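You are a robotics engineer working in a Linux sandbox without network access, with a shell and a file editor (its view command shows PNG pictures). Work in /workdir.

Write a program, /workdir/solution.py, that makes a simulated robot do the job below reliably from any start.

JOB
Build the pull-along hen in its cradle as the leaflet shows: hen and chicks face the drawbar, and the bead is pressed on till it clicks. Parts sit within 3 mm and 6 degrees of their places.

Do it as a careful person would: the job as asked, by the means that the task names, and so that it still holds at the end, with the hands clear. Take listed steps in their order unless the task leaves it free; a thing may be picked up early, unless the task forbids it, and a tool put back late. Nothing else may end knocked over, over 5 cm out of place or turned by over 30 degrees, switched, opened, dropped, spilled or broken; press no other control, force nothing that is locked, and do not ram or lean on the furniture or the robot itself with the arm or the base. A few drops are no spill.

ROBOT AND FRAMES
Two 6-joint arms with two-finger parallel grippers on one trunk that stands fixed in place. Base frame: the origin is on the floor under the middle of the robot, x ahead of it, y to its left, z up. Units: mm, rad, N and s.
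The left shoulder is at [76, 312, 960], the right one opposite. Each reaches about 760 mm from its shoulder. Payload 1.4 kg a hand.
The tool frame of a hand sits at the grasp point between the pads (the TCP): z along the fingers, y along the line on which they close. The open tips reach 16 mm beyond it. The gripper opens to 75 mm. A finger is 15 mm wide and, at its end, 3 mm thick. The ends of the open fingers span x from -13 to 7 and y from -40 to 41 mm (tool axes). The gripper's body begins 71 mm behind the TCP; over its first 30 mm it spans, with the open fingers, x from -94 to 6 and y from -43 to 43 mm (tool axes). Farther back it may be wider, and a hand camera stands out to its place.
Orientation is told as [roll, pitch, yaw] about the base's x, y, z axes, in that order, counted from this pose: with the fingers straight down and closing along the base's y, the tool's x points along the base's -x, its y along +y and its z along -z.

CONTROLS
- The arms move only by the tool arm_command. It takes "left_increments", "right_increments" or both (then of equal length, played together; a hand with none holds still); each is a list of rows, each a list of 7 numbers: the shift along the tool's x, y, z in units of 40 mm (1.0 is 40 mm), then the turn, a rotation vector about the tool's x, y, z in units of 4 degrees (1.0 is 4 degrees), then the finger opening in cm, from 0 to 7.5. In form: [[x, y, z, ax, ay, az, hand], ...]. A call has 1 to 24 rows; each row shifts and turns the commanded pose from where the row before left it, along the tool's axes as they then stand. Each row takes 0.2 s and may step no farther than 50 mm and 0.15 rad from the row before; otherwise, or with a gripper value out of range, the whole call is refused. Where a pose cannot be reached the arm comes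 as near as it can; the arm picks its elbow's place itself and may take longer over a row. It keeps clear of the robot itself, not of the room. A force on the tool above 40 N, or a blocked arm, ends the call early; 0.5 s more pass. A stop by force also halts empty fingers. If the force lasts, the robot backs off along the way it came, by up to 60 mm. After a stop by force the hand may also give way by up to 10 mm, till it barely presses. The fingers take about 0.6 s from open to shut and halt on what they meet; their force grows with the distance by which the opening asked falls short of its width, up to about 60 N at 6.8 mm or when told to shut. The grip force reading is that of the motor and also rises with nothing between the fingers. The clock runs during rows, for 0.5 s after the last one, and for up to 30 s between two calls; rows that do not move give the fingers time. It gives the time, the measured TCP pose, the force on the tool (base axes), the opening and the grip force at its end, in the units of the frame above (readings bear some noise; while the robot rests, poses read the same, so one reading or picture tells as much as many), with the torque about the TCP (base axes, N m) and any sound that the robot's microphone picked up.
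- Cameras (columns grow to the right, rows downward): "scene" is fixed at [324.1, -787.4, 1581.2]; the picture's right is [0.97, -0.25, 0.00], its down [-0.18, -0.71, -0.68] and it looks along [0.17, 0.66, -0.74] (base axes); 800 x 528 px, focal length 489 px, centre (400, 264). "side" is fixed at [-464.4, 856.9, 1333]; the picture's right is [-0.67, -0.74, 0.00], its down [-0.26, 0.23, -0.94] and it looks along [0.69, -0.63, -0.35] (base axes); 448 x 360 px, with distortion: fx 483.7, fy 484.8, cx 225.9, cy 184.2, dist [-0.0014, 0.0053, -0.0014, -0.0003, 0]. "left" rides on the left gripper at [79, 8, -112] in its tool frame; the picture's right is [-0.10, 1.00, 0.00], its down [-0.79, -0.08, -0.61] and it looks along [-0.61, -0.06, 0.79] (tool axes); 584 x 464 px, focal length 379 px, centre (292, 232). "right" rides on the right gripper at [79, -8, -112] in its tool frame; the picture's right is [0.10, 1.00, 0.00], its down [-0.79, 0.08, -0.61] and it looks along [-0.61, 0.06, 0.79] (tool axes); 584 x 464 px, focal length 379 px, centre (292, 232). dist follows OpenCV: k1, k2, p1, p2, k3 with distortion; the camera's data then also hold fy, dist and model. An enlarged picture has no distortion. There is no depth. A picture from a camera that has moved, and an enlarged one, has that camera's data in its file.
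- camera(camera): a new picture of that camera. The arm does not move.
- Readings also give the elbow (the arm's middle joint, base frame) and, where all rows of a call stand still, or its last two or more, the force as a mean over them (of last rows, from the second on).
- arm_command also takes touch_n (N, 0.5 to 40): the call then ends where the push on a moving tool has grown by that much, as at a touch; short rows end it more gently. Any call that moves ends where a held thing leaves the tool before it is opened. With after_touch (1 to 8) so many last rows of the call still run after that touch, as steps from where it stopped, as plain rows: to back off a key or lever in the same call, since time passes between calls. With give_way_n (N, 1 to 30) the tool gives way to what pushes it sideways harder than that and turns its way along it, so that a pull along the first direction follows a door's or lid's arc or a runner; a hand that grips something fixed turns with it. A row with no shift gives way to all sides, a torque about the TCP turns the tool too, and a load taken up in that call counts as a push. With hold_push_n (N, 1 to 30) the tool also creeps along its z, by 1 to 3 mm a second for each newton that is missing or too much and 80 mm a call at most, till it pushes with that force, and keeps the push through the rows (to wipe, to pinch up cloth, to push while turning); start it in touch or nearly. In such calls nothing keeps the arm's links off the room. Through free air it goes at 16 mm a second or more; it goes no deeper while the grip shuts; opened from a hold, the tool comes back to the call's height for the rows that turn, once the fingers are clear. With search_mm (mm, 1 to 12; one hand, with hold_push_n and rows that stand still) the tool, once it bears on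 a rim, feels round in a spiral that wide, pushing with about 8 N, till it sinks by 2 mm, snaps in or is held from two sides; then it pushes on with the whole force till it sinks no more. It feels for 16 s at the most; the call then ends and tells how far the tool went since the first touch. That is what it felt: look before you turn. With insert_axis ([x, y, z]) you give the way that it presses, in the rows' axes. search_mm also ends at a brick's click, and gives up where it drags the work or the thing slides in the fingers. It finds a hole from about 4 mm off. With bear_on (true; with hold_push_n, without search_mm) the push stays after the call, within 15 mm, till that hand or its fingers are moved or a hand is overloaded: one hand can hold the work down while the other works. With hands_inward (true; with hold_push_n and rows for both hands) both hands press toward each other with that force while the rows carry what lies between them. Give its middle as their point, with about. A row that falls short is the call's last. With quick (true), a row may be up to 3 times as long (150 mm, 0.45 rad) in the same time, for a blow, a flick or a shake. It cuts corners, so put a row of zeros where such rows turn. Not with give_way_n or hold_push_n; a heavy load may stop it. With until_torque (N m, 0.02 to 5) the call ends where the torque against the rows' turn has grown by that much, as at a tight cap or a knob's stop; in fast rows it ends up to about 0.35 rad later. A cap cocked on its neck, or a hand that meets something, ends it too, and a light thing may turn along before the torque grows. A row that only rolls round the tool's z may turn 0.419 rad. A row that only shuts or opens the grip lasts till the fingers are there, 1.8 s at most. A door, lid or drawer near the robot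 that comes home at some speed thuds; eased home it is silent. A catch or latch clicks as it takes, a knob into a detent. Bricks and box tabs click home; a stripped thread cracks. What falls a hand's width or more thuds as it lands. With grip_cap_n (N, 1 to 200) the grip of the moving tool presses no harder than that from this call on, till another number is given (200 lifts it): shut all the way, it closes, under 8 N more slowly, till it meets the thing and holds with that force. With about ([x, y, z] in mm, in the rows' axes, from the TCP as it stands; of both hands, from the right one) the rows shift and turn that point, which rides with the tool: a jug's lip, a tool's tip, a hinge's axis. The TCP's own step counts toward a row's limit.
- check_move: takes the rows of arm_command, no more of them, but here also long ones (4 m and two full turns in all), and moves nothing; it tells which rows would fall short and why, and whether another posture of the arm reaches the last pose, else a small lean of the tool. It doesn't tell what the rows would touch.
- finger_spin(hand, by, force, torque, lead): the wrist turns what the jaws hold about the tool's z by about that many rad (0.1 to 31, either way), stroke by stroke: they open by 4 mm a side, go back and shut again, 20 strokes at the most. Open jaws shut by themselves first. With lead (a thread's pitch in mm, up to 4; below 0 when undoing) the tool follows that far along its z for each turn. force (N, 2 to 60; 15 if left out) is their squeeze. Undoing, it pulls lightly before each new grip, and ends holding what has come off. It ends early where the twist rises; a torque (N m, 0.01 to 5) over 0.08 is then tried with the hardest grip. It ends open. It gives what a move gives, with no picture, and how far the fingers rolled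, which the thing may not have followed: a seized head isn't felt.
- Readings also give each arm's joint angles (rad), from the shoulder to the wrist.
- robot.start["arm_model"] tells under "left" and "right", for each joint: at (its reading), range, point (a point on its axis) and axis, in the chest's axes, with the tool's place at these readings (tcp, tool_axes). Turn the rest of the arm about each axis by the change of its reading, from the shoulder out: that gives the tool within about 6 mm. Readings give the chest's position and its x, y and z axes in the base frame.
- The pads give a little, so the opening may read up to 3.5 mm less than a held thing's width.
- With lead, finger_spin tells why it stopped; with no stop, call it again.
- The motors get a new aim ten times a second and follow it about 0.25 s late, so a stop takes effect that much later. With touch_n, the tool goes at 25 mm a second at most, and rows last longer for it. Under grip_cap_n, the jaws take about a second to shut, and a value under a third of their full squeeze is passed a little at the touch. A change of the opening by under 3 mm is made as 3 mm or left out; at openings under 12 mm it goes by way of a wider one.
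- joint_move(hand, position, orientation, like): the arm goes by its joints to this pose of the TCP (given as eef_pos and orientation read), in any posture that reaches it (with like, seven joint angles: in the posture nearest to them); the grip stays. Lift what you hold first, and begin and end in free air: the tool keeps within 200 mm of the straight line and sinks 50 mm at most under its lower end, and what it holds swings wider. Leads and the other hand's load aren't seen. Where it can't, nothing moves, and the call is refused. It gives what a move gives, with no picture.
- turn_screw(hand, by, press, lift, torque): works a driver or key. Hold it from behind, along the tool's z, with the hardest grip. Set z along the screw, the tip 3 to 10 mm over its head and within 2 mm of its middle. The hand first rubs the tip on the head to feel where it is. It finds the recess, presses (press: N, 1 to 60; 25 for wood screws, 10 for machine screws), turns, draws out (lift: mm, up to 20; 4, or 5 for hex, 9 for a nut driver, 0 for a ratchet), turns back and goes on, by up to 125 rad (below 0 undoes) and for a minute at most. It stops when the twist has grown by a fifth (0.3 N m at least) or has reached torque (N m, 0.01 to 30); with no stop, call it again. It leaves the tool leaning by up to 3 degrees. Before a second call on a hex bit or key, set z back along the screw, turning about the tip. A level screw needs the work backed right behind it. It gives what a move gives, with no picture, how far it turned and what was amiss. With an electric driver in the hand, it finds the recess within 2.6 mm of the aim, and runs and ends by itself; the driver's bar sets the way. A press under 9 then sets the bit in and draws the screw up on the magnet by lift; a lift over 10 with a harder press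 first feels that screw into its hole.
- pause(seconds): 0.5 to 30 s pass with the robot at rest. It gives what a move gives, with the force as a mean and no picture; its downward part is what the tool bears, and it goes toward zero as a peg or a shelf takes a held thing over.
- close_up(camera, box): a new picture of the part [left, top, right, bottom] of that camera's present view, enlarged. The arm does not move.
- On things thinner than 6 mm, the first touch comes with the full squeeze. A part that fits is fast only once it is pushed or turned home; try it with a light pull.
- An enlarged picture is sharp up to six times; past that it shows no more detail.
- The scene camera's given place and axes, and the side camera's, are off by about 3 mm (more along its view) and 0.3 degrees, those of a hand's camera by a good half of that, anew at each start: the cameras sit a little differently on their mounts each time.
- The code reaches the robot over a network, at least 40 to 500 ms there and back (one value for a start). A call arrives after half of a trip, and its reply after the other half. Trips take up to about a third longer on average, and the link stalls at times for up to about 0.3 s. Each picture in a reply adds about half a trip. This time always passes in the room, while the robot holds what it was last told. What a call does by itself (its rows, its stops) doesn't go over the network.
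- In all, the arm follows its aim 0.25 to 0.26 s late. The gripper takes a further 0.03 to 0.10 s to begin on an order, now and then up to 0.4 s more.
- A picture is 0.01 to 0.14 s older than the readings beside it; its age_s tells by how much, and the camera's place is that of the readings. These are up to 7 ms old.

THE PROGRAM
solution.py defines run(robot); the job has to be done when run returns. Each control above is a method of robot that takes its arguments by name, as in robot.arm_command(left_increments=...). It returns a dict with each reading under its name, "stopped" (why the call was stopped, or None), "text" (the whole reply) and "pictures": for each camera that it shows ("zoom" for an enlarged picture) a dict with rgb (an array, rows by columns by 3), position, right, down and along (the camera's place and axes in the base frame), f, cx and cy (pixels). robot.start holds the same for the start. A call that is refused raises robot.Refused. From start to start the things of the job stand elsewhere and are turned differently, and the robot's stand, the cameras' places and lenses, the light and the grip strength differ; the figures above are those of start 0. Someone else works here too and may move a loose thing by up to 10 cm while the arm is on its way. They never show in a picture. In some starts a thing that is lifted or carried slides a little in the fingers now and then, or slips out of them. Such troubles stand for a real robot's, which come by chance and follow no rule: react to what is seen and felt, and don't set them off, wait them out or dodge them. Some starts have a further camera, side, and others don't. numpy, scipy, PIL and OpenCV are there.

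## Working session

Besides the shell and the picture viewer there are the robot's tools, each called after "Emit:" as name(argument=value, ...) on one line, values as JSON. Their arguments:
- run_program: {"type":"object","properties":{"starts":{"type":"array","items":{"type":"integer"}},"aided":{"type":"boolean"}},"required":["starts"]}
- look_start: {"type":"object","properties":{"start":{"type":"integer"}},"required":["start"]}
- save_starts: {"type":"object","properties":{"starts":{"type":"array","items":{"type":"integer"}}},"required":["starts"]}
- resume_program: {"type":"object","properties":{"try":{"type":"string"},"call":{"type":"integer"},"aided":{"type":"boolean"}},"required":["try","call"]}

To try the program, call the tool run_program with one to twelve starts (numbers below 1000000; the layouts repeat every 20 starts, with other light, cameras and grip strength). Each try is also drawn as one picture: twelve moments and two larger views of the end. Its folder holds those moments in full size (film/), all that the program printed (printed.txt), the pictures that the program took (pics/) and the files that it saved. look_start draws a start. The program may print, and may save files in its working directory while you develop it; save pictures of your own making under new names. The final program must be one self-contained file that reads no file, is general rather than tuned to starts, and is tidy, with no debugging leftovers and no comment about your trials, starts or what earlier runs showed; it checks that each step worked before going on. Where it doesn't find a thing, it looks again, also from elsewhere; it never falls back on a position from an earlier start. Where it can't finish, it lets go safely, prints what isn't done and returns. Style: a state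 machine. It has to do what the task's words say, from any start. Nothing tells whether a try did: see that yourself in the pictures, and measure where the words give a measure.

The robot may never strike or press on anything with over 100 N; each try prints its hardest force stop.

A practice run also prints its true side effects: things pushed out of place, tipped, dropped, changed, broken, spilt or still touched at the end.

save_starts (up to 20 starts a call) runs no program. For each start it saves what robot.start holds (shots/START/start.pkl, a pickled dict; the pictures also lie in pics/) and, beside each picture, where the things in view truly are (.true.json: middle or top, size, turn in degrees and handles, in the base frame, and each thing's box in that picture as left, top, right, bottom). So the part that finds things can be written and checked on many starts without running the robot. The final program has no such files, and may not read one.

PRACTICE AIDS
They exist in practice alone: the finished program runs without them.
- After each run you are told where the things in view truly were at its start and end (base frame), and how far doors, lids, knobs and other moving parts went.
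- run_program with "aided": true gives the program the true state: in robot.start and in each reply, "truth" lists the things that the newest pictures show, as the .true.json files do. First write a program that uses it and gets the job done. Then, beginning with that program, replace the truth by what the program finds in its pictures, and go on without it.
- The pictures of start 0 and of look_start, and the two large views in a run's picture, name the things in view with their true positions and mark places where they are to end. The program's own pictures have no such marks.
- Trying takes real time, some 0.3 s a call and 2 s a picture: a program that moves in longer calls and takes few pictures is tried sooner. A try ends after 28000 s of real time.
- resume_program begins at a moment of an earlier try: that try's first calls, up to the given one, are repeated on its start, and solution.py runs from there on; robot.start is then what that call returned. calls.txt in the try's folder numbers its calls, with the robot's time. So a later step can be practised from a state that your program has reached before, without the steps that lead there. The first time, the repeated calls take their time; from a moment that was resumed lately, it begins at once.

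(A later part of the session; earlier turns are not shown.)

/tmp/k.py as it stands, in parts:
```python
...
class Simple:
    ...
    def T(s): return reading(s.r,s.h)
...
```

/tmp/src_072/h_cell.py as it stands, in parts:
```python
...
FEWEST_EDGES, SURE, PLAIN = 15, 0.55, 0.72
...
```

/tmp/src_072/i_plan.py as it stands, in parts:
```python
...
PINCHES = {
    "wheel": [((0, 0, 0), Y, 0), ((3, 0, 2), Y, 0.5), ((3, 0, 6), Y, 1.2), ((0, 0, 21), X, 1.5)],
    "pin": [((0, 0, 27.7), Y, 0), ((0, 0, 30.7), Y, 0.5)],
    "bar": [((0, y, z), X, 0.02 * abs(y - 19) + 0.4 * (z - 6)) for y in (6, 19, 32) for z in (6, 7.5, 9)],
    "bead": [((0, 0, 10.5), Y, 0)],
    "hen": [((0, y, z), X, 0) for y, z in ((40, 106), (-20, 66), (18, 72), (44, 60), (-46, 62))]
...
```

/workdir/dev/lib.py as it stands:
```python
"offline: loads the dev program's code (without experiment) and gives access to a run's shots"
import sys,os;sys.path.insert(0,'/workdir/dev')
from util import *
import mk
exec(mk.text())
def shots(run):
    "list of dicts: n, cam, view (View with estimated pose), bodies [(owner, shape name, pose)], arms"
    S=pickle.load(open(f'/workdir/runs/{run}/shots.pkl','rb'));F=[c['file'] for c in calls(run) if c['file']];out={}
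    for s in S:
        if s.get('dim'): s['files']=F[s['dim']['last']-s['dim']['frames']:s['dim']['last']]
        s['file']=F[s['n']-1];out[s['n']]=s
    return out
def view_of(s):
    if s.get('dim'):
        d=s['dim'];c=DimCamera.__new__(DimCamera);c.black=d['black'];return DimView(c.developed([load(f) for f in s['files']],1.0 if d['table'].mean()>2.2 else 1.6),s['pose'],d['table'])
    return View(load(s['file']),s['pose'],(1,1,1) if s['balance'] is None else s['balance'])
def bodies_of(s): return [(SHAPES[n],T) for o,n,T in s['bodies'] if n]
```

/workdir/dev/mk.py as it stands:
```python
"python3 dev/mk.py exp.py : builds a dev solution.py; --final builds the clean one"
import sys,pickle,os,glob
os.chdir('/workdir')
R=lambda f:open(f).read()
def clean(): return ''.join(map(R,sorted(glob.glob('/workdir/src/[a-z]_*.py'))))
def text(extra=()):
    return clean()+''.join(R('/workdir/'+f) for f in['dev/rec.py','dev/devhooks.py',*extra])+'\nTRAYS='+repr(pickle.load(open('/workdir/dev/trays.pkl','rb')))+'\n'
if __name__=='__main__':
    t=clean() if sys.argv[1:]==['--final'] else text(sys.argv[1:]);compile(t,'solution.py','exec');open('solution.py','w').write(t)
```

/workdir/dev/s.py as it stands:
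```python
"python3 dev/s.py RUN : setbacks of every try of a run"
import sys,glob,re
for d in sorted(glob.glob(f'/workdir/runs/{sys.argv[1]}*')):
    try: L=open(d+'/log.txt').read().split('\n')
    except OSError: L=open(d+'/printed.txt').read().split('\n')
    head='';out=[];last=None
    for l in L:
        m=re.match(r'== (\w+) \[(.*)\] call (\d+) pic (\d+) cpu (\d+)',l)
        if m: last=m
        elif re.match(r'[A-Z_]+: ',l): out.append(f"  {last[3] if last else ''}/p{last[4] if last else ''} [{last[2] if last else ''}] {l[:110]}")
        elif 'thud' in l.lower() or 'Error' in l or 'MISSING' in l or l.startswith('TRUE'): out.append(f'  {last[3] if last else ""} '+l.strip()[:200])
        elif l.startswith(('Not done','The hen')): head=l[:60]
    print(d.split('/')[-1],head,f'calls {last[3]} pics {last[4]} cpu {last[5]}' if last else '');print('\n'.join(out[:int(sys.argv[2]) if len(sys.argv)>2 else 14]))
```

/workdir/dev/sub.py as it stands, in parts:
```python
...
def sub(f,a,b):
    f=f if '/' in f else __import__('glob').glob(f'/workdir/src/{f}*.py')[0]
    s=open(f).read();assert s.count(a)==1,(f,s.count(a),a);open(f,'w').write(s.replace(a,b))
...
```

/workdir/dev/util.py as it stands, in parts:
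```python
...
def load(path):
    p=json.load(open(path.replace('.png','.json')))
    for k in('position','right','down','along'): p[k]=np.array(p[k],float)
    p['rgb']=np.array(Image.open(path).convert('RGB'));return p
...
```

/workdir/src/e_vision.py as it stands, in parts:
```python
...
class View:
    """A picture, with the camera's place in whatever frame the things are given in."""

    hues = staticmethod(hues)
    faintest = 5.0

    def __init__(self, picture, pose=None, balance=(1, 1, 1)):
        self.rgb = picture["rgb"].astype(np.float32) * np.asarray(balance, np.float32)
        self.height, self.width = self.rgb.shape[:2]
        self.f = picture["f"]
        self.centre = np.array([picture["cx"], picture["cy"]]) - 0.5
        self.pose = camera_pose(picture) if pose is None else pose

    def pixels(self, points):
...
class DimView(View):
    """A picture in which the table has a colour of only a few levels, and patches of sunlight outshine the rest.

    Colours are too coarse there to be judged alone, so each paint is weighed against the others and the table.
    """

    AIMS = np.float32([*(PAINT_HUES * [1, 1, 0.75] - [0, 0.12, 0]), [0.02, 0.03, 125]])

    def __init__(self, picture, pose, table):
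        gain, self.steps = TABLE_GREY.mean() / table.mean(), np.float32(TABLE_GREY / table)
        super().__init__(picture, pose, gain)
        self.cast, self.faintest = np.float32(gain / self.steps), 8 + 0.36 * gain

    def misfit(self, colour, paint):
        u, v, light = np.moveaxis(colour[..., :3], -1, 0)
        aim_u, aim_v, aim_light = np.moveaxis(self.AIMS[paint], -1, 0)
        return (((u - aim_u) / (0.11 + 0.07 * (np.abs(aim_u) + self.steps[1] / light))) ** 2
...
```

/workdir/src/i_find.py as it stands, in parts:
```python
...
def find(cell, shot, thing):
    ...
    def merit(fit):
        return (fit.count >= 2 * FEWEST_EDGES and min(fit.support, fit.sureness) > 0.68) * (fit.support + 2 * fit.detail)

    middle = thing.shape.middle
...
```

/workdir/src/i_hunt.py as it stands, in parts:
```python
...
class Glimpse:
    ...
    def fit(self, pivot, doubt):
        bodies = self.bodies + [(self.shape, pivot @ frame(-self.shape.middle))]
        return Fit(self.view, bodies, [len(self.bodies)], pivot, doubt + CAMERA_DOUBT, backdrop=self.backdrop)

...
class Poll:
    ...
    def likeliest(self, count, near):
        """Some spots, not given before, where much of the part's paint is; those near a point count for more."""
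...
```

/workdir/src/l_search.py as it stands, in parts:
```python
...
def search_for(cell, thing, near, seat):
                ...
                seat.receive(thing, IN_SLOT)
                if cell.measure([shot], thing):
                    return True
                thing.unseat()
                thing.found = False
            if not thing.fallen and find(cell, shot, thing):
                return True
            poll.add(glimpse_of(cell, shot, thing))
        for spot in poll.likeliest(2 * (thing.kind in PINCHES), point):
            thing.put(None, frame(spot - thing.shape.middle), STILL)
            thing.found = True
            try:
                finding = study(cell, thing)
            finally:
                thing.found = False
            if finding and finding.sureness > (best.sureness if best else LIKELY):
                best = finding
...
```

```bash
cd /workdir; python3 dev/s.py 073; cat dev/v; grep -v "^    #" runs/073_start152/log.txt | cut -c1-200 | tail -50
```

```text
073_start101 Not done: front right wheel, front left wheel, rear right li calls 410 pics 51 cpu 38

073_start112 Not done: front right wheel, front left wheel, rear right li calls 1019 pics 62 cpu 48

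073_start152 Not done: rear right wheel, rear left wheel, front right whe calls 632 pics 98 cpu 151
  0 found [('cradle', [548.3, -99.7, 796.6], np.float64(-0.1)), ('tray1', [641.9, 316.7, 739.9], np.float64(-14.7)), ('tray2', [610.1, -510.1, 740.0], np.float64(-25.2)), ('bar', [462.0, 318.6, 740.2], np
  168 TRUE STUDY bead  [ 498. -156.  755.] pic 43 -> [ 488. -160.  747.] up [-0.84  0.53 -0.13] sure 0.04 rival -1.54 cpu 17
  168 TRUE STUDY bead  [ 498. -172.  775.] pic 48 -> [ 496. -187.  777.] up [0.24 0.16 0.96] sure -0.06 rival 2.67 cpu 15
  168 TRUE STUDY bead  [ 498. -132.  751.] pic 65 -> [ 484. -117.  747.] up [0.01 0.1  0.99] sure 0.31 rival 0.95 cpu 19
  168 TRUE STUDY bead  [ 502. -196.  751.] pic 70 -> [ 493. -211.  747.] up [ 0.03 -0.96 -0.29] sure 0.13 rival 0.84 cpu 18
  168 TRUE STUDY bead  [ 502. -108.  751.] pic 85 -> [ 491. -123.  758.] up [0.72 0.21 0.66] sure -0.04 rival 4.63 cpu 17
  168 TRUE STUDY bead  [498. -12. 751.] pic 88 -> [492. -20. 748.] up [0.17 0.06 0.98] sure 0.29 rival 0.60 cpu 12
  584/p92 [rear right wheel] GRASP: the wheel is not where it was
  605 TRUE STUDY wheel held [691. 212. 795.] pic 98 -> [689. 212. 774.] up [ 0.09 -0.52  0.85] sure 0.00 rival 0.31 moved [ -2.88  -0.42 -21.38  -5.14   6.85   0.91] cpu 10
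  631/p98 [rear right wheel] APPROACH: the left arm was stopped: stopped in row 9 (left hand): the held thing left the tool; the commanded 
073_start155 Not done: front right wheel, front left wheel, rear right li calls 1898 pics 182 cpu 215
  0 found [('cradle', [551.9, -103.2, 796.6], np.float64(-0.3)), ('tray1', [577.1, 270.0, 740.0], np.float64(-12.3)), ('tray2', [717.6, -461.8, 739.9], np.float64(-5.3)), ('bar', [408.5, 278.4, 740.2], np
  332 TRUE STUDY bead  [ 630. -228.  783.] pic 49 -> [ 631. -233.  783.] up [-0.07  0.58  0.81] sure -0.05 rival -0.02 cpu 17
  332 TRUE STUDY bead  [ 646. -228.  751.] pic 54 -> [ 644. -214.  747.] up [ 0.63 -0.75  0.19] sure -0.13 rival 7.82 cpu 19
  332 TRUE STUDY bead  [ 490. -172.  751.] pic 73 -> [ 490. -185.  748.] up [-1.    0.04 -0.06] sure 0.19 rival -0.50 cpu 19
  332 TRUE STUDY bead  [ 486. -148.  747.] pic 78 -> [ 489. -156.  749.] up [ 0.28 -0.58  0.76] sure 0.00 rival 4.62 cpu 17
  332 TRUE STUDY bead  [ 626. -124.  751.] pic 94 -> [ 630. -136.  750.] up [0.25 0.43 0.86] sure 0.03 rival -0.51 cpu 18
  332 TRUE STUDY bead  [ 618. -100.  751.] pic 99 -> [ 626. -112.  747.] up [-0.95  0.27  0.12] sure -0.02 rival 4.65 cpu 19
  332 TRUE STUDY bead  [ 442. -376.  751.] pic 118 -> [ 450. -392.  747.] up [-0.12 -0.05  0.99] sure 0.19 rival 0.04 cpu 19
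  332 TRUE STUDY bead  [ 622. -520.  795.] pic 121 -> [ 632. -525.  786.] up [-1.    0.01 -0.06] sure 0.10 rival 0.67 cpu 12
  1777/p174 [rear left wheel] CHECK: the rear left wheel does not sit well
073_start158 Not done: front right wheel, front left wheel, rear right li calls 1799 pics 124 cpu 105
  0 found [('cradle', [545.7, -97.9, 796.6], np.float64(0.3)), ('tray1', [600.3, 286.2, 740.0], np.float64(-35.5)), ('tray2', [654.4, -451.0, 740.1], np.float64(-3.0)), ('bar', [356.9, 266.5, 740.0], np.f
  529 TRUE STUDY bead  [ 494. -172.  751.] pic 56 -> [ 500. -179.  746.] up [-1.    0.07  0.03] sure 0.47 rival 1.29 cpu 15
  529 TRUE STUDY bead  [486. -76. 751.] pic 59 -> [487. -83. 757.] up [-1.    0.04  0.01] sure 0.00 rival -0.12 cpu 9
  849/p62 [rear right wheel] GRASP: the wheel is not where it was
  892 TRUE STUDY wheel held [595. 165. 789.] pic 68 -> [595. 165. 791.] up [0.   0.01 1.  ] sure 0.53 rival -0.01 moved [ 0.55 -0.26  2.88  0.82 -0.47  0.15] cpu 13
073_start171 Not done: front right wheel, front left wheel, rear right li calls 780 pics 63 cpu 45
  654/p55 [rear left wheel] CHECK: the rear left wheel does not sit well
073_start21 Not done: front right wheel, front left wheel, rear right li calls 847 pics 58 cpu 48

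073_start25 Not done: front right wheel, front left wheel, rear right li calls 929 pics 139 cpu 115
  0 found [('cradle', [552.4, -101.8, 796.7], np.float64(-0.1)), ('tray1', [618.6, 285.9, 740.0], np.float64(-25.7)), ('tray2', [661.9, -425.0, 739.8], np.float64(6.0)), ('bar', [547.7, 156.2, 740.1], np.
  318 TRUE STUDY bead  [ 502. -128.  751.] pic 71 -> [ 494. -125.  748.] up [-1.   -0.07  0.02] sure 0.29 rival 0.86 cpu 20
  318 TRUE STUDY bead  [ 626. -128.  751.] pic 76 -> [ 631. -129.  747.] up [-0.98 -0.01 -0.2 ] sure 0.19 rival 0.32 cpu 20
  567/p92 [rear right wheel] REACH: the tray1 is not where it was
073_start33 Not done: front right wheel, front left wheel, rear right li calls 817 pics 72 cpu 55

073_start66 Not done: front right wheel, front left wheel, rear right li calls 1048 pics 149 cpu 167
  0 found [('cradle', [548.1, -100.6, 796.7], np.float64(-0.1)), ('tray1', [559.6, 314.0, 740.0], np.float64(17.6)), ('tray2', [709.5, -475.6, 740.0], np.float64(0.9)), ('bar', [373.3, 299.5, 740.0], np.f
  162 TRUE STUDY bead  [774. -32. 751.] pic 42 -> [772. -31. 754.] up [-0.26  0.02  0.97] sure 0.29 rival 0.52 cpu 15
  162 TRUE STUDY bead  [774.  -8. 751.] pic 47 -> [767. -21. 758.] up [-1.    0.03  0.03] sure 0.34 rival 0.90 cpu 16
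  162 TRUE STUDY bead  [770. -68. 751.] pic 66 -> [766. -60. 756.] up [-0.99  0.07 -0.1 ] sure 0.10 rival 0.40 cpu 18
  162 TRUE STUDY bead  [786. -52. 747.] pic 71 -> [779. -44. 746.] up [-0.99  0.14  0.02] sure 0.18 rival 0.47 cpu 20
  162 TRUE STUDY bead  [498. -60. 751.] pic 89 -> [488. -49. 747.] up [-1.    0.02 -0.05] sure -0.26 rival 2.78 cpu 20
  162 TRUE STUDY bead  [486.  40. 751.] pic 94 -> [484.  39. 748.] up [-0.4  -0.79  0.45] sure -0.22 rival -1.20 cpu 19
  943/p139 [rear left wheel] CHECK: the rear left wheel does not sit well
#!/usr/bin/env python3
"dev/v RUN a b [f] : log between calls a and b; f = with fits"
import sys,re,glob
L=open(glob.glob(f'/workdir/runs/{sys.argv[1]}*')[0]+'/log.txt').read().split('\n');a,b=int(sys.argv[2]),int(sys.argv[3]);n=0
for l in L:
    m=re.match(r'== (\w+) \[(.*)\] call (\d+) pic (\d+)',l)
    if m: n=int(m[3]);l=f'= {m[1]} {n} p{m[4]}'
    if a<=n<=b and not l.startswith('CHECKP') and (not l.startswith('    #') or sys.argv[4:] and re.search(sys.argv[4],l)):
        l=re.sub(r'(\d\.\d)\d+' if not l.startswith('    #') else r'(?<!sup )(?<!sure )(?<!det )(\d\.\d)\d+',r'\1',l);l=re.sub(r' +',' ',l).replace('[ ','[').replace(' ]',']');l=re.sub(r'-?0\.0?(?=[] ])(?<![1-9]0\.)(?<![1-9]0\.0)','0',l);print(l[:170])
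== survey [] call 0 pic 0 cpu 0
   found [('cradle', [548.3, -99.7, 796.6], np.float64(-0.1)), ('tray1', [641.9, 316.7, 739.9], np.float64(-14.7)), ('tray2', [610.1, -510.1, 740.0], np.float64(-25.2)), ('bar', [462.0, 318.6, 740.2],
CHECKPOINT 168 rear right wheel
== choose [] call 168 pic 27 cpu 13
== search [rear right wheel] call 168 pic 27 cpu 13
TRUE STUDY bead  [ 498. -156.  755.] pic 43 -> [ 488. -160.  747.] up [-0.84  0.53 -0.13] sure 0.04 rival -1.54 cpu 17
TRUE STUDY bead  [ 498. -172.  775.] pic 48 -> [ 496. -187.  777.] up [0.24 0.16 0.96] sure -0.06 rival 2.67 cpu 15
TRUE STUDY bead  [ 498. -132.  751.] pic 65 -> [ 484. -117.  747.] up [0.01 0.1  0.99] sure 0.31 rival 0.95 cpu 19
TRUE STUDY bead  [ 502. -196.  751.] pic 70 -> [ 493. -211.  747.] up [ 0.03 -0.96 -0.29] sure 0.13 rival 0.84 cpu 18
TRUE STUDY bead  [ 502. -108.  751.] pic 85 -> [ 491. -123.  758.] up [0.72 0.21 0.66] sure -0.04 rival 4.63 cpu 17
TRUE STUDY bead  [498. -12. 751.] pic 88 -> [492. -20. 748.] up [0.17 0.06 0.98] sure 0.29 rival 0.60 cpu 12
CHECKPOINT 575 rear right wheel
== choose [rear right wheel] call 575 pic 91 cpu 128
   -> rear right wheel left cost 10.7 grip w 55.8 dir [ 0.65 -0.17 -0.74]
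== reach [rear right wheel] call 575 pic 91 cpu 136
== grasp [rear right wheel] call 584 pic 92 cpu 137
GRASP: the wheel is not where it was
== recover [rear right wheel] call 603 pic 94 cpu 138
== examine [rear right wheel] call 605 pic 94 cpu 138
TRUE STUDY wheel held [691. 212. 795.] pic 98 -> [689. 212. 774.] up [ 0.09 -0.52  0.85] sure 0.00 rival 0.31 moved [ -2.88  -0.42 -21.38  -5.14   6.85   0.91] cpu 10
== route [rear right wheel] call 631 pic 98 cpu 148
   -> rear right wheel left cost 9.8 put rear left wheel PERCH [  0.   0.   0. -36.   0.  -0.]
== approach [rear right wheel] call 631 pic 98 cpu 150
APPROACH: the left arm was stopped: stopped in row 9 (left hand): the held thing left the tool; the commanded pose is now the measured one
== recover [rear right wheel] call 632 pic 98 cpu 151
Not done: rear right wheel, rear left wheel, front right wheel, front left wheel, rear right linchpin, rear left linchpin, front right linchpin, front left linchpin, drawbar, bead, hen, right wing, le
```

```bash
cd /workdir && for s in 152 155 158 25 66 21 33 101 112 171; do echo == $s; grep -m1 "found" runs/073_start$s/log.txt | sed 's/np.float64//g' | cut -c150-400; grep "^    #.* bead .*wide" runs/073_start$s/log.txt | awk '{print $1,$2,"exp",$5,"cnt",$7,"sup",$9,"sure",$11,"det",$13}' | sort -k8 -n -r | head -5; done
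```

```text
== 152
462.0, 318.6, 740.2], (-10.3)), 'bead MISSING']
#58 scene exp 26 cnt 29 sup 1.00 sure 1.00 det 0.96
#58 scene exp 26 cnt 29 sup 1.00 sure 1.00 det 0.96
#79 scene exp 30 cnt 28 sup 0.97 sure 0.97 det 0.88
#79 scene exp 30 cnt 28 sup 0.97 sure 0.97 det 0.88
#58 scene exp 32 cnt 29 sup 0.97 sure 0.97 det 0.94
== 155
408.5, 278.4, 740.2], (1.5)), 'bead MISSING']
#123 left exp 61 cnt 55 sup 1.00 sure 1.00 det 0.91
#123 left exp 61 cnt 55 sup 1.00 sure 1.00 det 0.90
#123 left exp 56 cnt 58 sup 1.00 sure 1.00 det 0.92
#7 left exp 28 cnt 20 sup 0.80 sure 0.80 det 0.76
#7 left exp 27 cnt 23 sup 0.79 sure 0.79 det 0.76
== 158
6.9, 266.5, 740.0], (5.6)), 'bead MISSING']
#19 left exp 17 cnt 17 sup 0.81 sure 0.81 det 0.81
#29 right exp 44 cnt 23 sup 0.79 sure 0.79 det 0.79
#35 right exp 62 cnt 46 sup 0.73 sure 0.73 det 0.71
#40 right exp 54 cnt 34 sup 0.72 sure 0.72 det 0.71
#49 scene exp 24 cnt 14 sup 0.70 sure 0.70 det 0.66
== 25
47.7, 156.2, 740.1], (69.1)), 'bead MISSING']
#92 scene exp 33 cnt 30 sup 0.77 sure 0.77 det 0.80
#45 right exp 37 cnt 24 sup 0.71 sure 0.71 det 0.73
#45 right exp 36 cnt 24 sup 0.71 sure 0.71 det 0.73
#45 right exp 36 cnt 24 sup 0.71 sure 0.71 det 0.73
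#92 scene exp 36 cnt 25 sup 0.68 sure 0.68 det 0.71
== 66
3.3, 299.5, 740.0], (-2.2)), 'bead MISSING']
#96 left exp 60 cnt 61 sup 0.95 sure 0.95 det 0.96
#83 scene exp 33 cnt 28 sup 0.93 sure 0.93 det 0.86
#83 scene exp 28 cnt 25 sup 0.93 sure 0.93 det 0.85
#83 scene exp 28 cnt 25 sup 0.93 sure 0.93 det 0.85
#96 left exp 64 cnt 58 sup 0.92 sure 0.92 det 0.92
== 21
, 295.2, 740.0], (29.9)), ('bead', [414.1, 230.7, 740.1], (-38.0))]
#10 left exp 64 cnt 47 sup 0.72 sure 0.72 det 0.70
#10 left exp 64 cnt 46 sup 0.72 sure 0.72 det 0.70
#10 left exp 66 cnt 43 sup 0.70 sure 0.70 det 0.70
#9 left exp 52 cnt 24 sup 0.56 sure 0.56 det 0.47
#9 left exp 52 cnt 24 sup 0.56 sure 0.56 det 0.47
== 33
.6, 234.3, 740.2], (-9.1)), ('bead', [358.4, 51.9, 740.1], (78.9))]
#10 left exp 66 cnt 60 sup 0.91 sure 0.91 det 0.88
#10 left exp 66 cnt 60 sup 0.91 sure 0.91 det 0.88
#10 left exp 74 cnt 65 sup 0.86 sure 0.86 det 0.85
== 101
, 299.2, 740.0], (30.1)), ('bead', [414.4, 234.4, 740.1], (81.0))]
#7 left exp 66 cnt 58 sup 0.89 sure 0.89 det 0.91
#7 left exp 66 cnt 58 sup 0.89 sure 0.89 det 0.91
#7 left exp 64 cnt 59 sup 0.89 sure 0.89 det 0.90
== 112
65.3, 324.1, 741.2], (-8.0)), ('bead', [415.2, 172.3, 740.1], (-60.8))]
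#10 left exp 54 cnt 56 sup 0.93 sure 0.93 det 0.84
#10 left exp 54 cnt 56 sup 0.93 sure 0.93 det 0.84
#10 left exp 57 cnt 55 sup 0.90 sure 0.90 det 0.83
#9 left exp 64 cnt 39 sup 0.56 sure 0.56 det 0.48
#9 left exp 64 cnt 38 sup 0.54 sure 0.54 det 0.46
== 171
74.6, 204.2, 740.0], (14.2)), ('bead', [413.3, 240.7, 740.1], (61.1))]
#7 left exp 65 cnt 58 sup 0.95 sure 0.95 det 0.91
#7 left exp 65 cnt 58 sup 0.95 sure 0.95 det 0.91
#7 left exp 65 cnt 60 sup 0.91 sure 0.91 det 0.94
```

```bash
cd /workdir && for s in 152 155 158 25 66 21 33 101 112 171; do echo -n "== $s "; for k in cradle tray1 tray2 bar; do grep "^    #.* $k .*wide" runs/073_start$s/log.txt | tail -2 | awk '{print $1,$2,$3,$7,$9,$13}' | sort -k5 -n -r | head -1 | tr '\n' '|' ; done; echo; done; for s in 158 25; do grep "^    #.* bead .*wide" runs/073_start$s/log.txt | tail -3 | cut -c1-80; done; cd dev; python3 - <<'EOF'
from lib import *
import pickle
for s in (158,25,152,66,155,21,33,101,112,171):
    S=pickle.load(open(f'/workdir/runs/073_start{s}/shots.pkl','rb'))
    lv={}
    for x in S:
        if x['dim']: lv[x['cam']]=(round(float(x['dim']['table'].mean()),1),x['dim']['frames'])
    print(s,[(o,T[:3,3].round()) for o,k,T in S[-1]['bodies'] if o in('bead','bar')],lv)
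EOF
grep -h -m1 found /workdir/runs/071_start16[56]/log.txt /workdir/runs/065_start138/log.txt | sed 's/np.float64//g' | cut -c140-400
```

```text
== 152 #2 scene cradle 261 0.92 0.89|#94 left tray1 44 0.69 0.69|#4 scene tray2 549 0.93 0.92|#6 left bar 126 0.85 0.75|
== 155 #2 scene cradle 213 0.88 0.85|#162 left tray1 66 0.76 0.50|#19 right tray2 303 0.83 0.83|#6 left bar 125 0.78 0.79|
== 158 #2 scene cradle 285 0.90 0.88|#96 left tray1 67 0.81 0.51|#4 scene tray2 531 0.88 0.90|#10 left bar 113 0.68 0.45|
== 25 #2 scene cradle 281 0.92 0.87|#129 left tray1 51 0.48 0.36|#85 left tray2 123 0.28 0.26|#48 right bar 60 0.74 0.77|
== 66 #2 scene cradle 267 0.88 0.89|#125 left tray1 81 0.79 0.65|#4 scene tray2 610 0.92 0.92|#6 left bar 125 0.79 0.77|
== 21 #2 scene cradle 250 0.88 0.88|#48 left tray1 60 0.62 0.62|#4 scene tray2 510 0.89 0.90|#7 left bar 117 0.69 0.62|
== 33 #2 scene cradle 339 0.87 0.88|#48 left tray1 86 0.72 0.52|#16 right tray2 320 0.69 0.68|#9 left bar 145 0.91 0.86|
== 101 #2 scene cradle 293 0.88 0.85|#41 left tray1 78 0.86 0.86|#4 scene tray2 483 0.80 0.81|#6 left bar 145 0.85 0.82|
== 112 #2 scene cradle 260 0.91 0.88|#52 left tray1 83 0.76 0.53|#4 scene tray2 464 0.90 0.91|#8 left bar 122 0.80 0.70|
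== 171 #2 scene cradle 246 0.93 0.89|#41 left tray1 47 0.77 0.73|#4 scene tray2 519 0.90 0.91|#6 left bar 130 0.92 0.84|
    #61 right bead exp 71 cnt 42 sup 0.60 sure 0.60 det 0.51 d [ 1.5  -2.84 -0.2
    #61 right bead exp 70 cnt 47 sup 0.65 sure 0.65 det 0.49 d [ 0.3  -0.32 -0.2
    #61 right bead exp 70 cnt 46 sup 0.69 sure 0.69 det 0.51 d [ 0.08  0.35  0.1
    #92 scene bead exp 36 cnt 25 sup 0.68 sure 0.68 det 0.71 d [ 0.65  3.41  3.2
    #92 scene bead exp 33 cnt 25 sup 0.64 sure 0.64 det 0.72 d [ 1.05  4.77  4.3
    #92 scene bead exp 33 cnt 30 sup 0.77 sure 0.77 det 0.80 d [-0.78 -4.74  3.9
158 [('bar', array([360., 267., 740.])), ('bead', array([758., -43., 740.]))] {'scene': (5.2, 9), 'left': (1.2, 16), 'right': (2.1, 13), 'side': (2.2, 12)}
25 [('bar', array([551., 153., 740.])), ('bead', array([406.,  -4., 740.]))] {'scene': (3.5, 6), 'left': (0.8, 6), 'right': (2.3, 6)}
152 [('bar', array([459., 320., 740.])), ('bead', array([407., 193., 740.]))] {'scene': (4.0, 6), 'left': (2.4, 6), 'right': (4.0, 6)}
66 [('bar', array([372., 301., 740.])), ('bead', array([383., 121., 740.]))] {'scene': (5.8, 6), 'left': (3.4, 6), 'right': (3.5, 6), 'side': (4.0, 16)}
155 [('bar', array([408., 278., 740.])), ('bead', array([404., 137., 740.]))] {'scene': (5.3, 6), 'left': (4.7, 6), 'right': (4.3, 14), 'side': (4.8, 16)}
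21 [('bar', array([384., 295., 740.])), ('bead', array([414., 231., 740.]))] {'scene': (4.6, 6), 'left': (1.9, 12), 'right': (4.1, 16)}
33 [('bar', array([413., 234., 740.])), ('bead', array([358.,  51., 740.]))] {'scene': (4.7, 6), 'left': (2.5, 6), 'right': (1.0, 15)}
101 [('bar', array([383., 299., 740.])), ('bead', array([413., 234., 740.]))] {'scene': (3.7, 10), 'left': (3.3, 6), 'right': (2.3, 6)}
112 [('bar', array([464., 323., 741.])), ('bead', array([414., 172., 740.]))] {'scene': (4.3, 6), 'left': (1.8, 16), 'right': (2.6, 16), 'side': (1.7, 6)}
171 [('bar', array([473., 204., 740.])), ('bead', array([411., 241., 740.]))] {'scene': (4.1, 6), 'left': (2.3, 6), 'right': (2.9, 16)}
('bar', [417.3, 223.5, 740.1], (10.9)), ('bead', [413.7, 138.7, 740.0], (-82.2))]
bar', [370.8, 299.3, 740.1], (-4.3)), ('bead', [382.9, 120.4, 740.0], (39.2))]
'bar', [358.8, 264.2, 740.1], (4.9)), ('bead', [425.9, 67.5, 740.1], (-2.0))]
```

```bash
cd /workdir && python3 - <<'EOF'
import glob,re
for kind in('bead','bar'):
    out=[]
    for r in sorted(glob.glob('runs/06[456]_*')+glob.glob('runs/071_*')):
        t=open(r+'/log.txt').read().split('   found')[0]
        F=re.findall(rf'#(\d+) (\w+) {kind} exp (\d+) cnt (\d+) sup ([\d.]+) sure ([\d.]+) det ([\d.]+).*wide',t)
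        if F:
            f=max(F[-2:],key=lambda f:float(f[4]));out.append((min(float(f[4]),float(f[5])),int(f[3])))
    print(kind,sorted(out)[:16],min(c for _,c in out))
EOF
```

```text
bead [(0.27, 10), (0.69, 75), (0.71, 59), (0.74, 54), (0.8, 59), (0.86, 50), (0.89, 55), (0.89, 57), (0.91, 63), (0.92, 34), (0.92, 46), (0.92, 60), (0.92, 66), (0.93, 65), (0.95, 58), (0.95, 58)] 10
bar [(0.3, 80), (0.39, 81), (0.81, 79), (0.96, 163), (0.98, 151), (0.99, 148), (0.99, 160), (0.99, 160), (0.99, 169), (1.0, 139), (1.0, 141), (1.0, 142), (1.0, 143), (1.0, 143), (1.0, 149), (1.0, 150)] 79
```

```bash
cd /workdir/dev && python3 - <<'EOF'
from sub import *
sub('src/i_find.py','''        return (fit.count >= 2 * FEWEST_EDGES and min(fit.support, fit.sureness) > 0.68) * (fit.support + 2 * fit.detail)
''','''        least = np.interp(fit.count, (22, shot[1].ample_edges), (0.9, 0.68), left=1)
        return (min(fit.support, fit.sureness) > least) * (fit.support + 2 * fit.detail)
''')
sub('e_','''    faintest = 5.0
''','''    faintest, ample_edges = 5.0, 30
''')
sub('e_','''[0.02, 0.03, 125]])
''','''[0.02, 0.03, 125]])
    ample_edges = 110
''')
sub('l_','poll.likeliest(2 * (thing.kind in PINCHES), point)','poll.likeliest(2 * (thing.kind in PINCHES and near is not None), point)')
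EOF
cd /workdir; dev/v 073_start152 575 640 . | head -40; sed -n 281,352p src/m_job.py
```

```text
= choose 575 p91
 -> rear right wheel left cost 10.7 grip w 55.8 dir [0.6 -0.1 -0.7]
= reach 575 p91
 #92 left tray1 exp 356 cnt 97 sup 0.64 sure 0.64 det 0.63 d [-0.9 2.6 1.3 0.2 -0.1 0.5] sd [0.8 0.3 0.4] 
 #92 left tray1 exp 356 cnt 112 sup 0.72 sure 0.72 det 0.72 d [-1.2 3.6 0.9 0 0 0.3] sd [1.3 0.4 0.4] 
 #92 left wheel exp 63 cnt 50 sup 0.88 sure 0.88 det 0.85 d [-0.5 0.3 -0.9 -0.1 -0.6 -0.6] sd [0.7 0.1 0.3] 
= grasp 584 p92
 # settle left 1 calls miss [-0.5 -0.3 -0.1]
 #93 left tray1 exp 367 cnt 113 sup 0.92 sure 0.92 det 0.92 d [0.3 1.2 -0.1 0.2 -0.1 -0.1] sd [0.8 0.4 0.5] 
 #93 left wheel exp 33 cnt 29 sup 0.91 sure 0.91 det 0.88 d [0 0 0.3 0.2 0.2 0.2] sd [0.7 0.1 0.2] 
 # settle left 1 calls miss [0.9 0.2 0.4]
 #94 left tray1 exp 208 cnt 46 sup 0.73 sure 0.73 det 0.73 d [0.2 -0.4 0 0 0 0.2] sd [1.9 0.7 0.6] wide
 #94 left tray1 exp 257 cnt 44 sup 0.69 sure 0.69 det 0.69 d [-1.4 -0.8 -8.1 0 2.8 -1.8] sd [3.9 3.3 3.7] wide
 #94 left tray1 exp 287 cnt 35 sup 0.53 sure 0.53 det 0.53 d [-2.6 -1.6 -13.7 0.5 6.7 -0.8] sd [3.9 3.3 3.9] wide
 #94 left tray1 exp 208 cnt 45 sup 0.71 sure 0.71 det 0.71 d [0 -0.1 0.1 0 0 0] sd [0.7 0.4 0.5] 
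 #94 left tray1 exp 208 cnt 50 sup 0.79 sure 0.79 det 0.79 d [1.0 -0.4 0 0 0 0.4] sd [2.4 0.8 0.8] 
 #94 left wheel exp 94 cnt 42 sup 0.44 sure 0.33 det 0.30 d [0.1 -0.3 1.0 0.2 -1.1 -0.2] sd [0.7 0.1 0.3] 
 #94 left wheel exp 94 cnt 39 sup 0.45 sure 0.31 det 0.31 d [0.8 -0.5 0.6 -0.3 -2.4 0.1] sd [1.0 0.1 0.4] 
GRASP: the wheel is not where it was
= recover 603 p94
= examine 605 p94
 # viewpoint right 0.4
 #95 right right exp 87 cnt 82 sup 0.94 sure 0.94 det 0.79 d [0 0 0 0 0 0] sd [0.1 0 0.2] 
 #95 right chassis exp 156 cnt 173 sup 0.97 sure 0.97 det 0.86 d [3.5 1.2 0.2 0.2 -0.3 -0.2] sd [0.4 0.6 0.7] 
 #95 right tray1 exp 113 cnt 63 sup 0.93 sure 0.93 det 0.92 d [0.1 0.3 0.8 0.1 -0.1 0.3] sd [0.5 0.8 0.5] 
TRUE STUDY wheel held [691. 212. 795.] pic 98 -> [689. 212. 774.] up [0 -0.5 0.8] sure 0 rival 0.3 moved [-2.8 -0.4 -21.3 -5.1 6.8 0.9] cpu 10
= route 631 p98
 -> rear right wheel left cost 9.8 put rear left wheel PERCH [0 0 0 -36. 0 0]
= approach 631 p98
APPROACH: the left arm was stopped: stopped in row 9 (left hand): the held thing left the tool; the commanded pose is now the measured one
= recover 632 p98
Not done: rear right wheel, rear left wheel, front right wheel, front left wheel, rear right linchpin, rear left linchpin, front right linchpin, front left linchpin, draw

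    def grasp(self):
        """Closes on the part, frees it from its place or the other hand, and sees how it is held."""
        cell, part, arm = self.cell, self.part, self.move.arm
        giver, part.handled = part.holder, True
        self.count_handling()
        for _ in range(3):
            arm.settle(self.grasp_pose(BACK_OFF - 8), (3, 2, 4))
            self.sight()
            if apart(arm.pose, self.grasp_pose(BACK_OFF - 8))[0] < 7:
                break
        arm.escape = -BACK_OFF * self.grasp_pose()[:3, 2]
        arm.go(self.grasp_pose(12), pace=6)
        arm.go(self.grasp_pose(3), pace=5)
        arm.settle(self.grasp_pose(), ON_GRIP)
        arm.shut(GRIP_FORCE)
        self.vouched = None
        if self.misheld:
            raise Setback(f"the {part.kind} is not held as planned")
        if self.move.drag is not None:
            return State.DRAG
        arm.escape = None if giver else way_out(part.seat, part.pose)
        seat, pose, taken = part.seat, part.pose, arm.pose
        part.jostle()
        part.unseat()
        part.put(arm, inv(self.move.grip), spread(1, 3))
        if seat is self.seat and not seat.hold and seat.entered(pose) and self.setbacks[seat] % 3:
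            likeness = nearest_likeness(part.kind, inv(seat.pose) @ pose)
            self.fitting = Fitting(cell, part, Move(arm=arm, seat=seat, pose=likeness))
            self.fitting.watch()
            self.fitting.advance(0.0, FORCES[0])
            return State.PUSH
        if giver:
            giver.escape = -BACK_OFF * giver.pose[:3, 2]
            giver.spread_to(giver.gap + PAD_GIVE + LEAVING_PLAY)
        arm.get_clear()
        arm.other.get_clear()
        shots = [cell.snap(holder.side) for holder in (arm, giver) if holder]
        if seat and arm.gap > 3 and self.jammed(seat, shots[0]):
            arm.go(taken, pace=4, pressing=True)
            arm.escape = -BACK_OFF * taken[:3, 2]
            seat.receive(part, SHIFTED)
            raise Setback(f"the {part.kind} has jammed in its place")
        if seat:
            cell.measure(shots, seat.host)
        if cell.measure(shots, part) is False:
            raise Missing(part)
        return State.EXAMINE if part.fallen and not (giver or seat) else State.ROUTE

    def examine(self):
        """Sees afresh how the part lies in the hand."""
        part = self.held
        arm, finding = part.holder, study(self.cell, part, [part.pose])
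        if finding and finding.sureness > LIKELY:
            part.put(arm, inv(arm.pose) @ finding.pose, spread(1.5, 3))
            self.cell.look([arm.side, arm.other.side], [part], finding.pivot[:3, 3], part.shape.radius + 30)
        return State.ROUTE

    @property
    def misheld(self):
        return abs(self.move.arm.gap + PAD_GIVE - self.move.width) > 2.5

    def jammed(self, seat, shot):
        """Whether a picture shows that a host has come along with the part that was drawn from it."""
        host, base, along, raised = seat.host, seat.host.base, np.abs(seat.local_out), []
        staying = self.cell.fit(shot, host, spread(3 - 3 * along, 1.5 * along) + STILL)
        for way in (8, 16):
            host.base = base @ frame(way * seat.local_out)
            raised.append(self.cell.fit(shot, host, spread(4 + 4 * along, 4)))
        host.base, coming = base, max(raised, key=lambda fit: fit.support)
        come = (coming.pose @ seat.local - seat.pose)[:3, 3] @ seat.out
        return come > 5 and coming.support > max(PLAIN, staying.support + 0.12)
```

```bash
cd /workdir && rm -rf runs/073_*/pics && cp -r src /tmp/src_074 && dev/b full && python3 -c "import ast;ast.parse(open('solution.py').read())" && df -h . | tail -1
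```

```text
/dev/vda        252G   25G   58G  30% /
```

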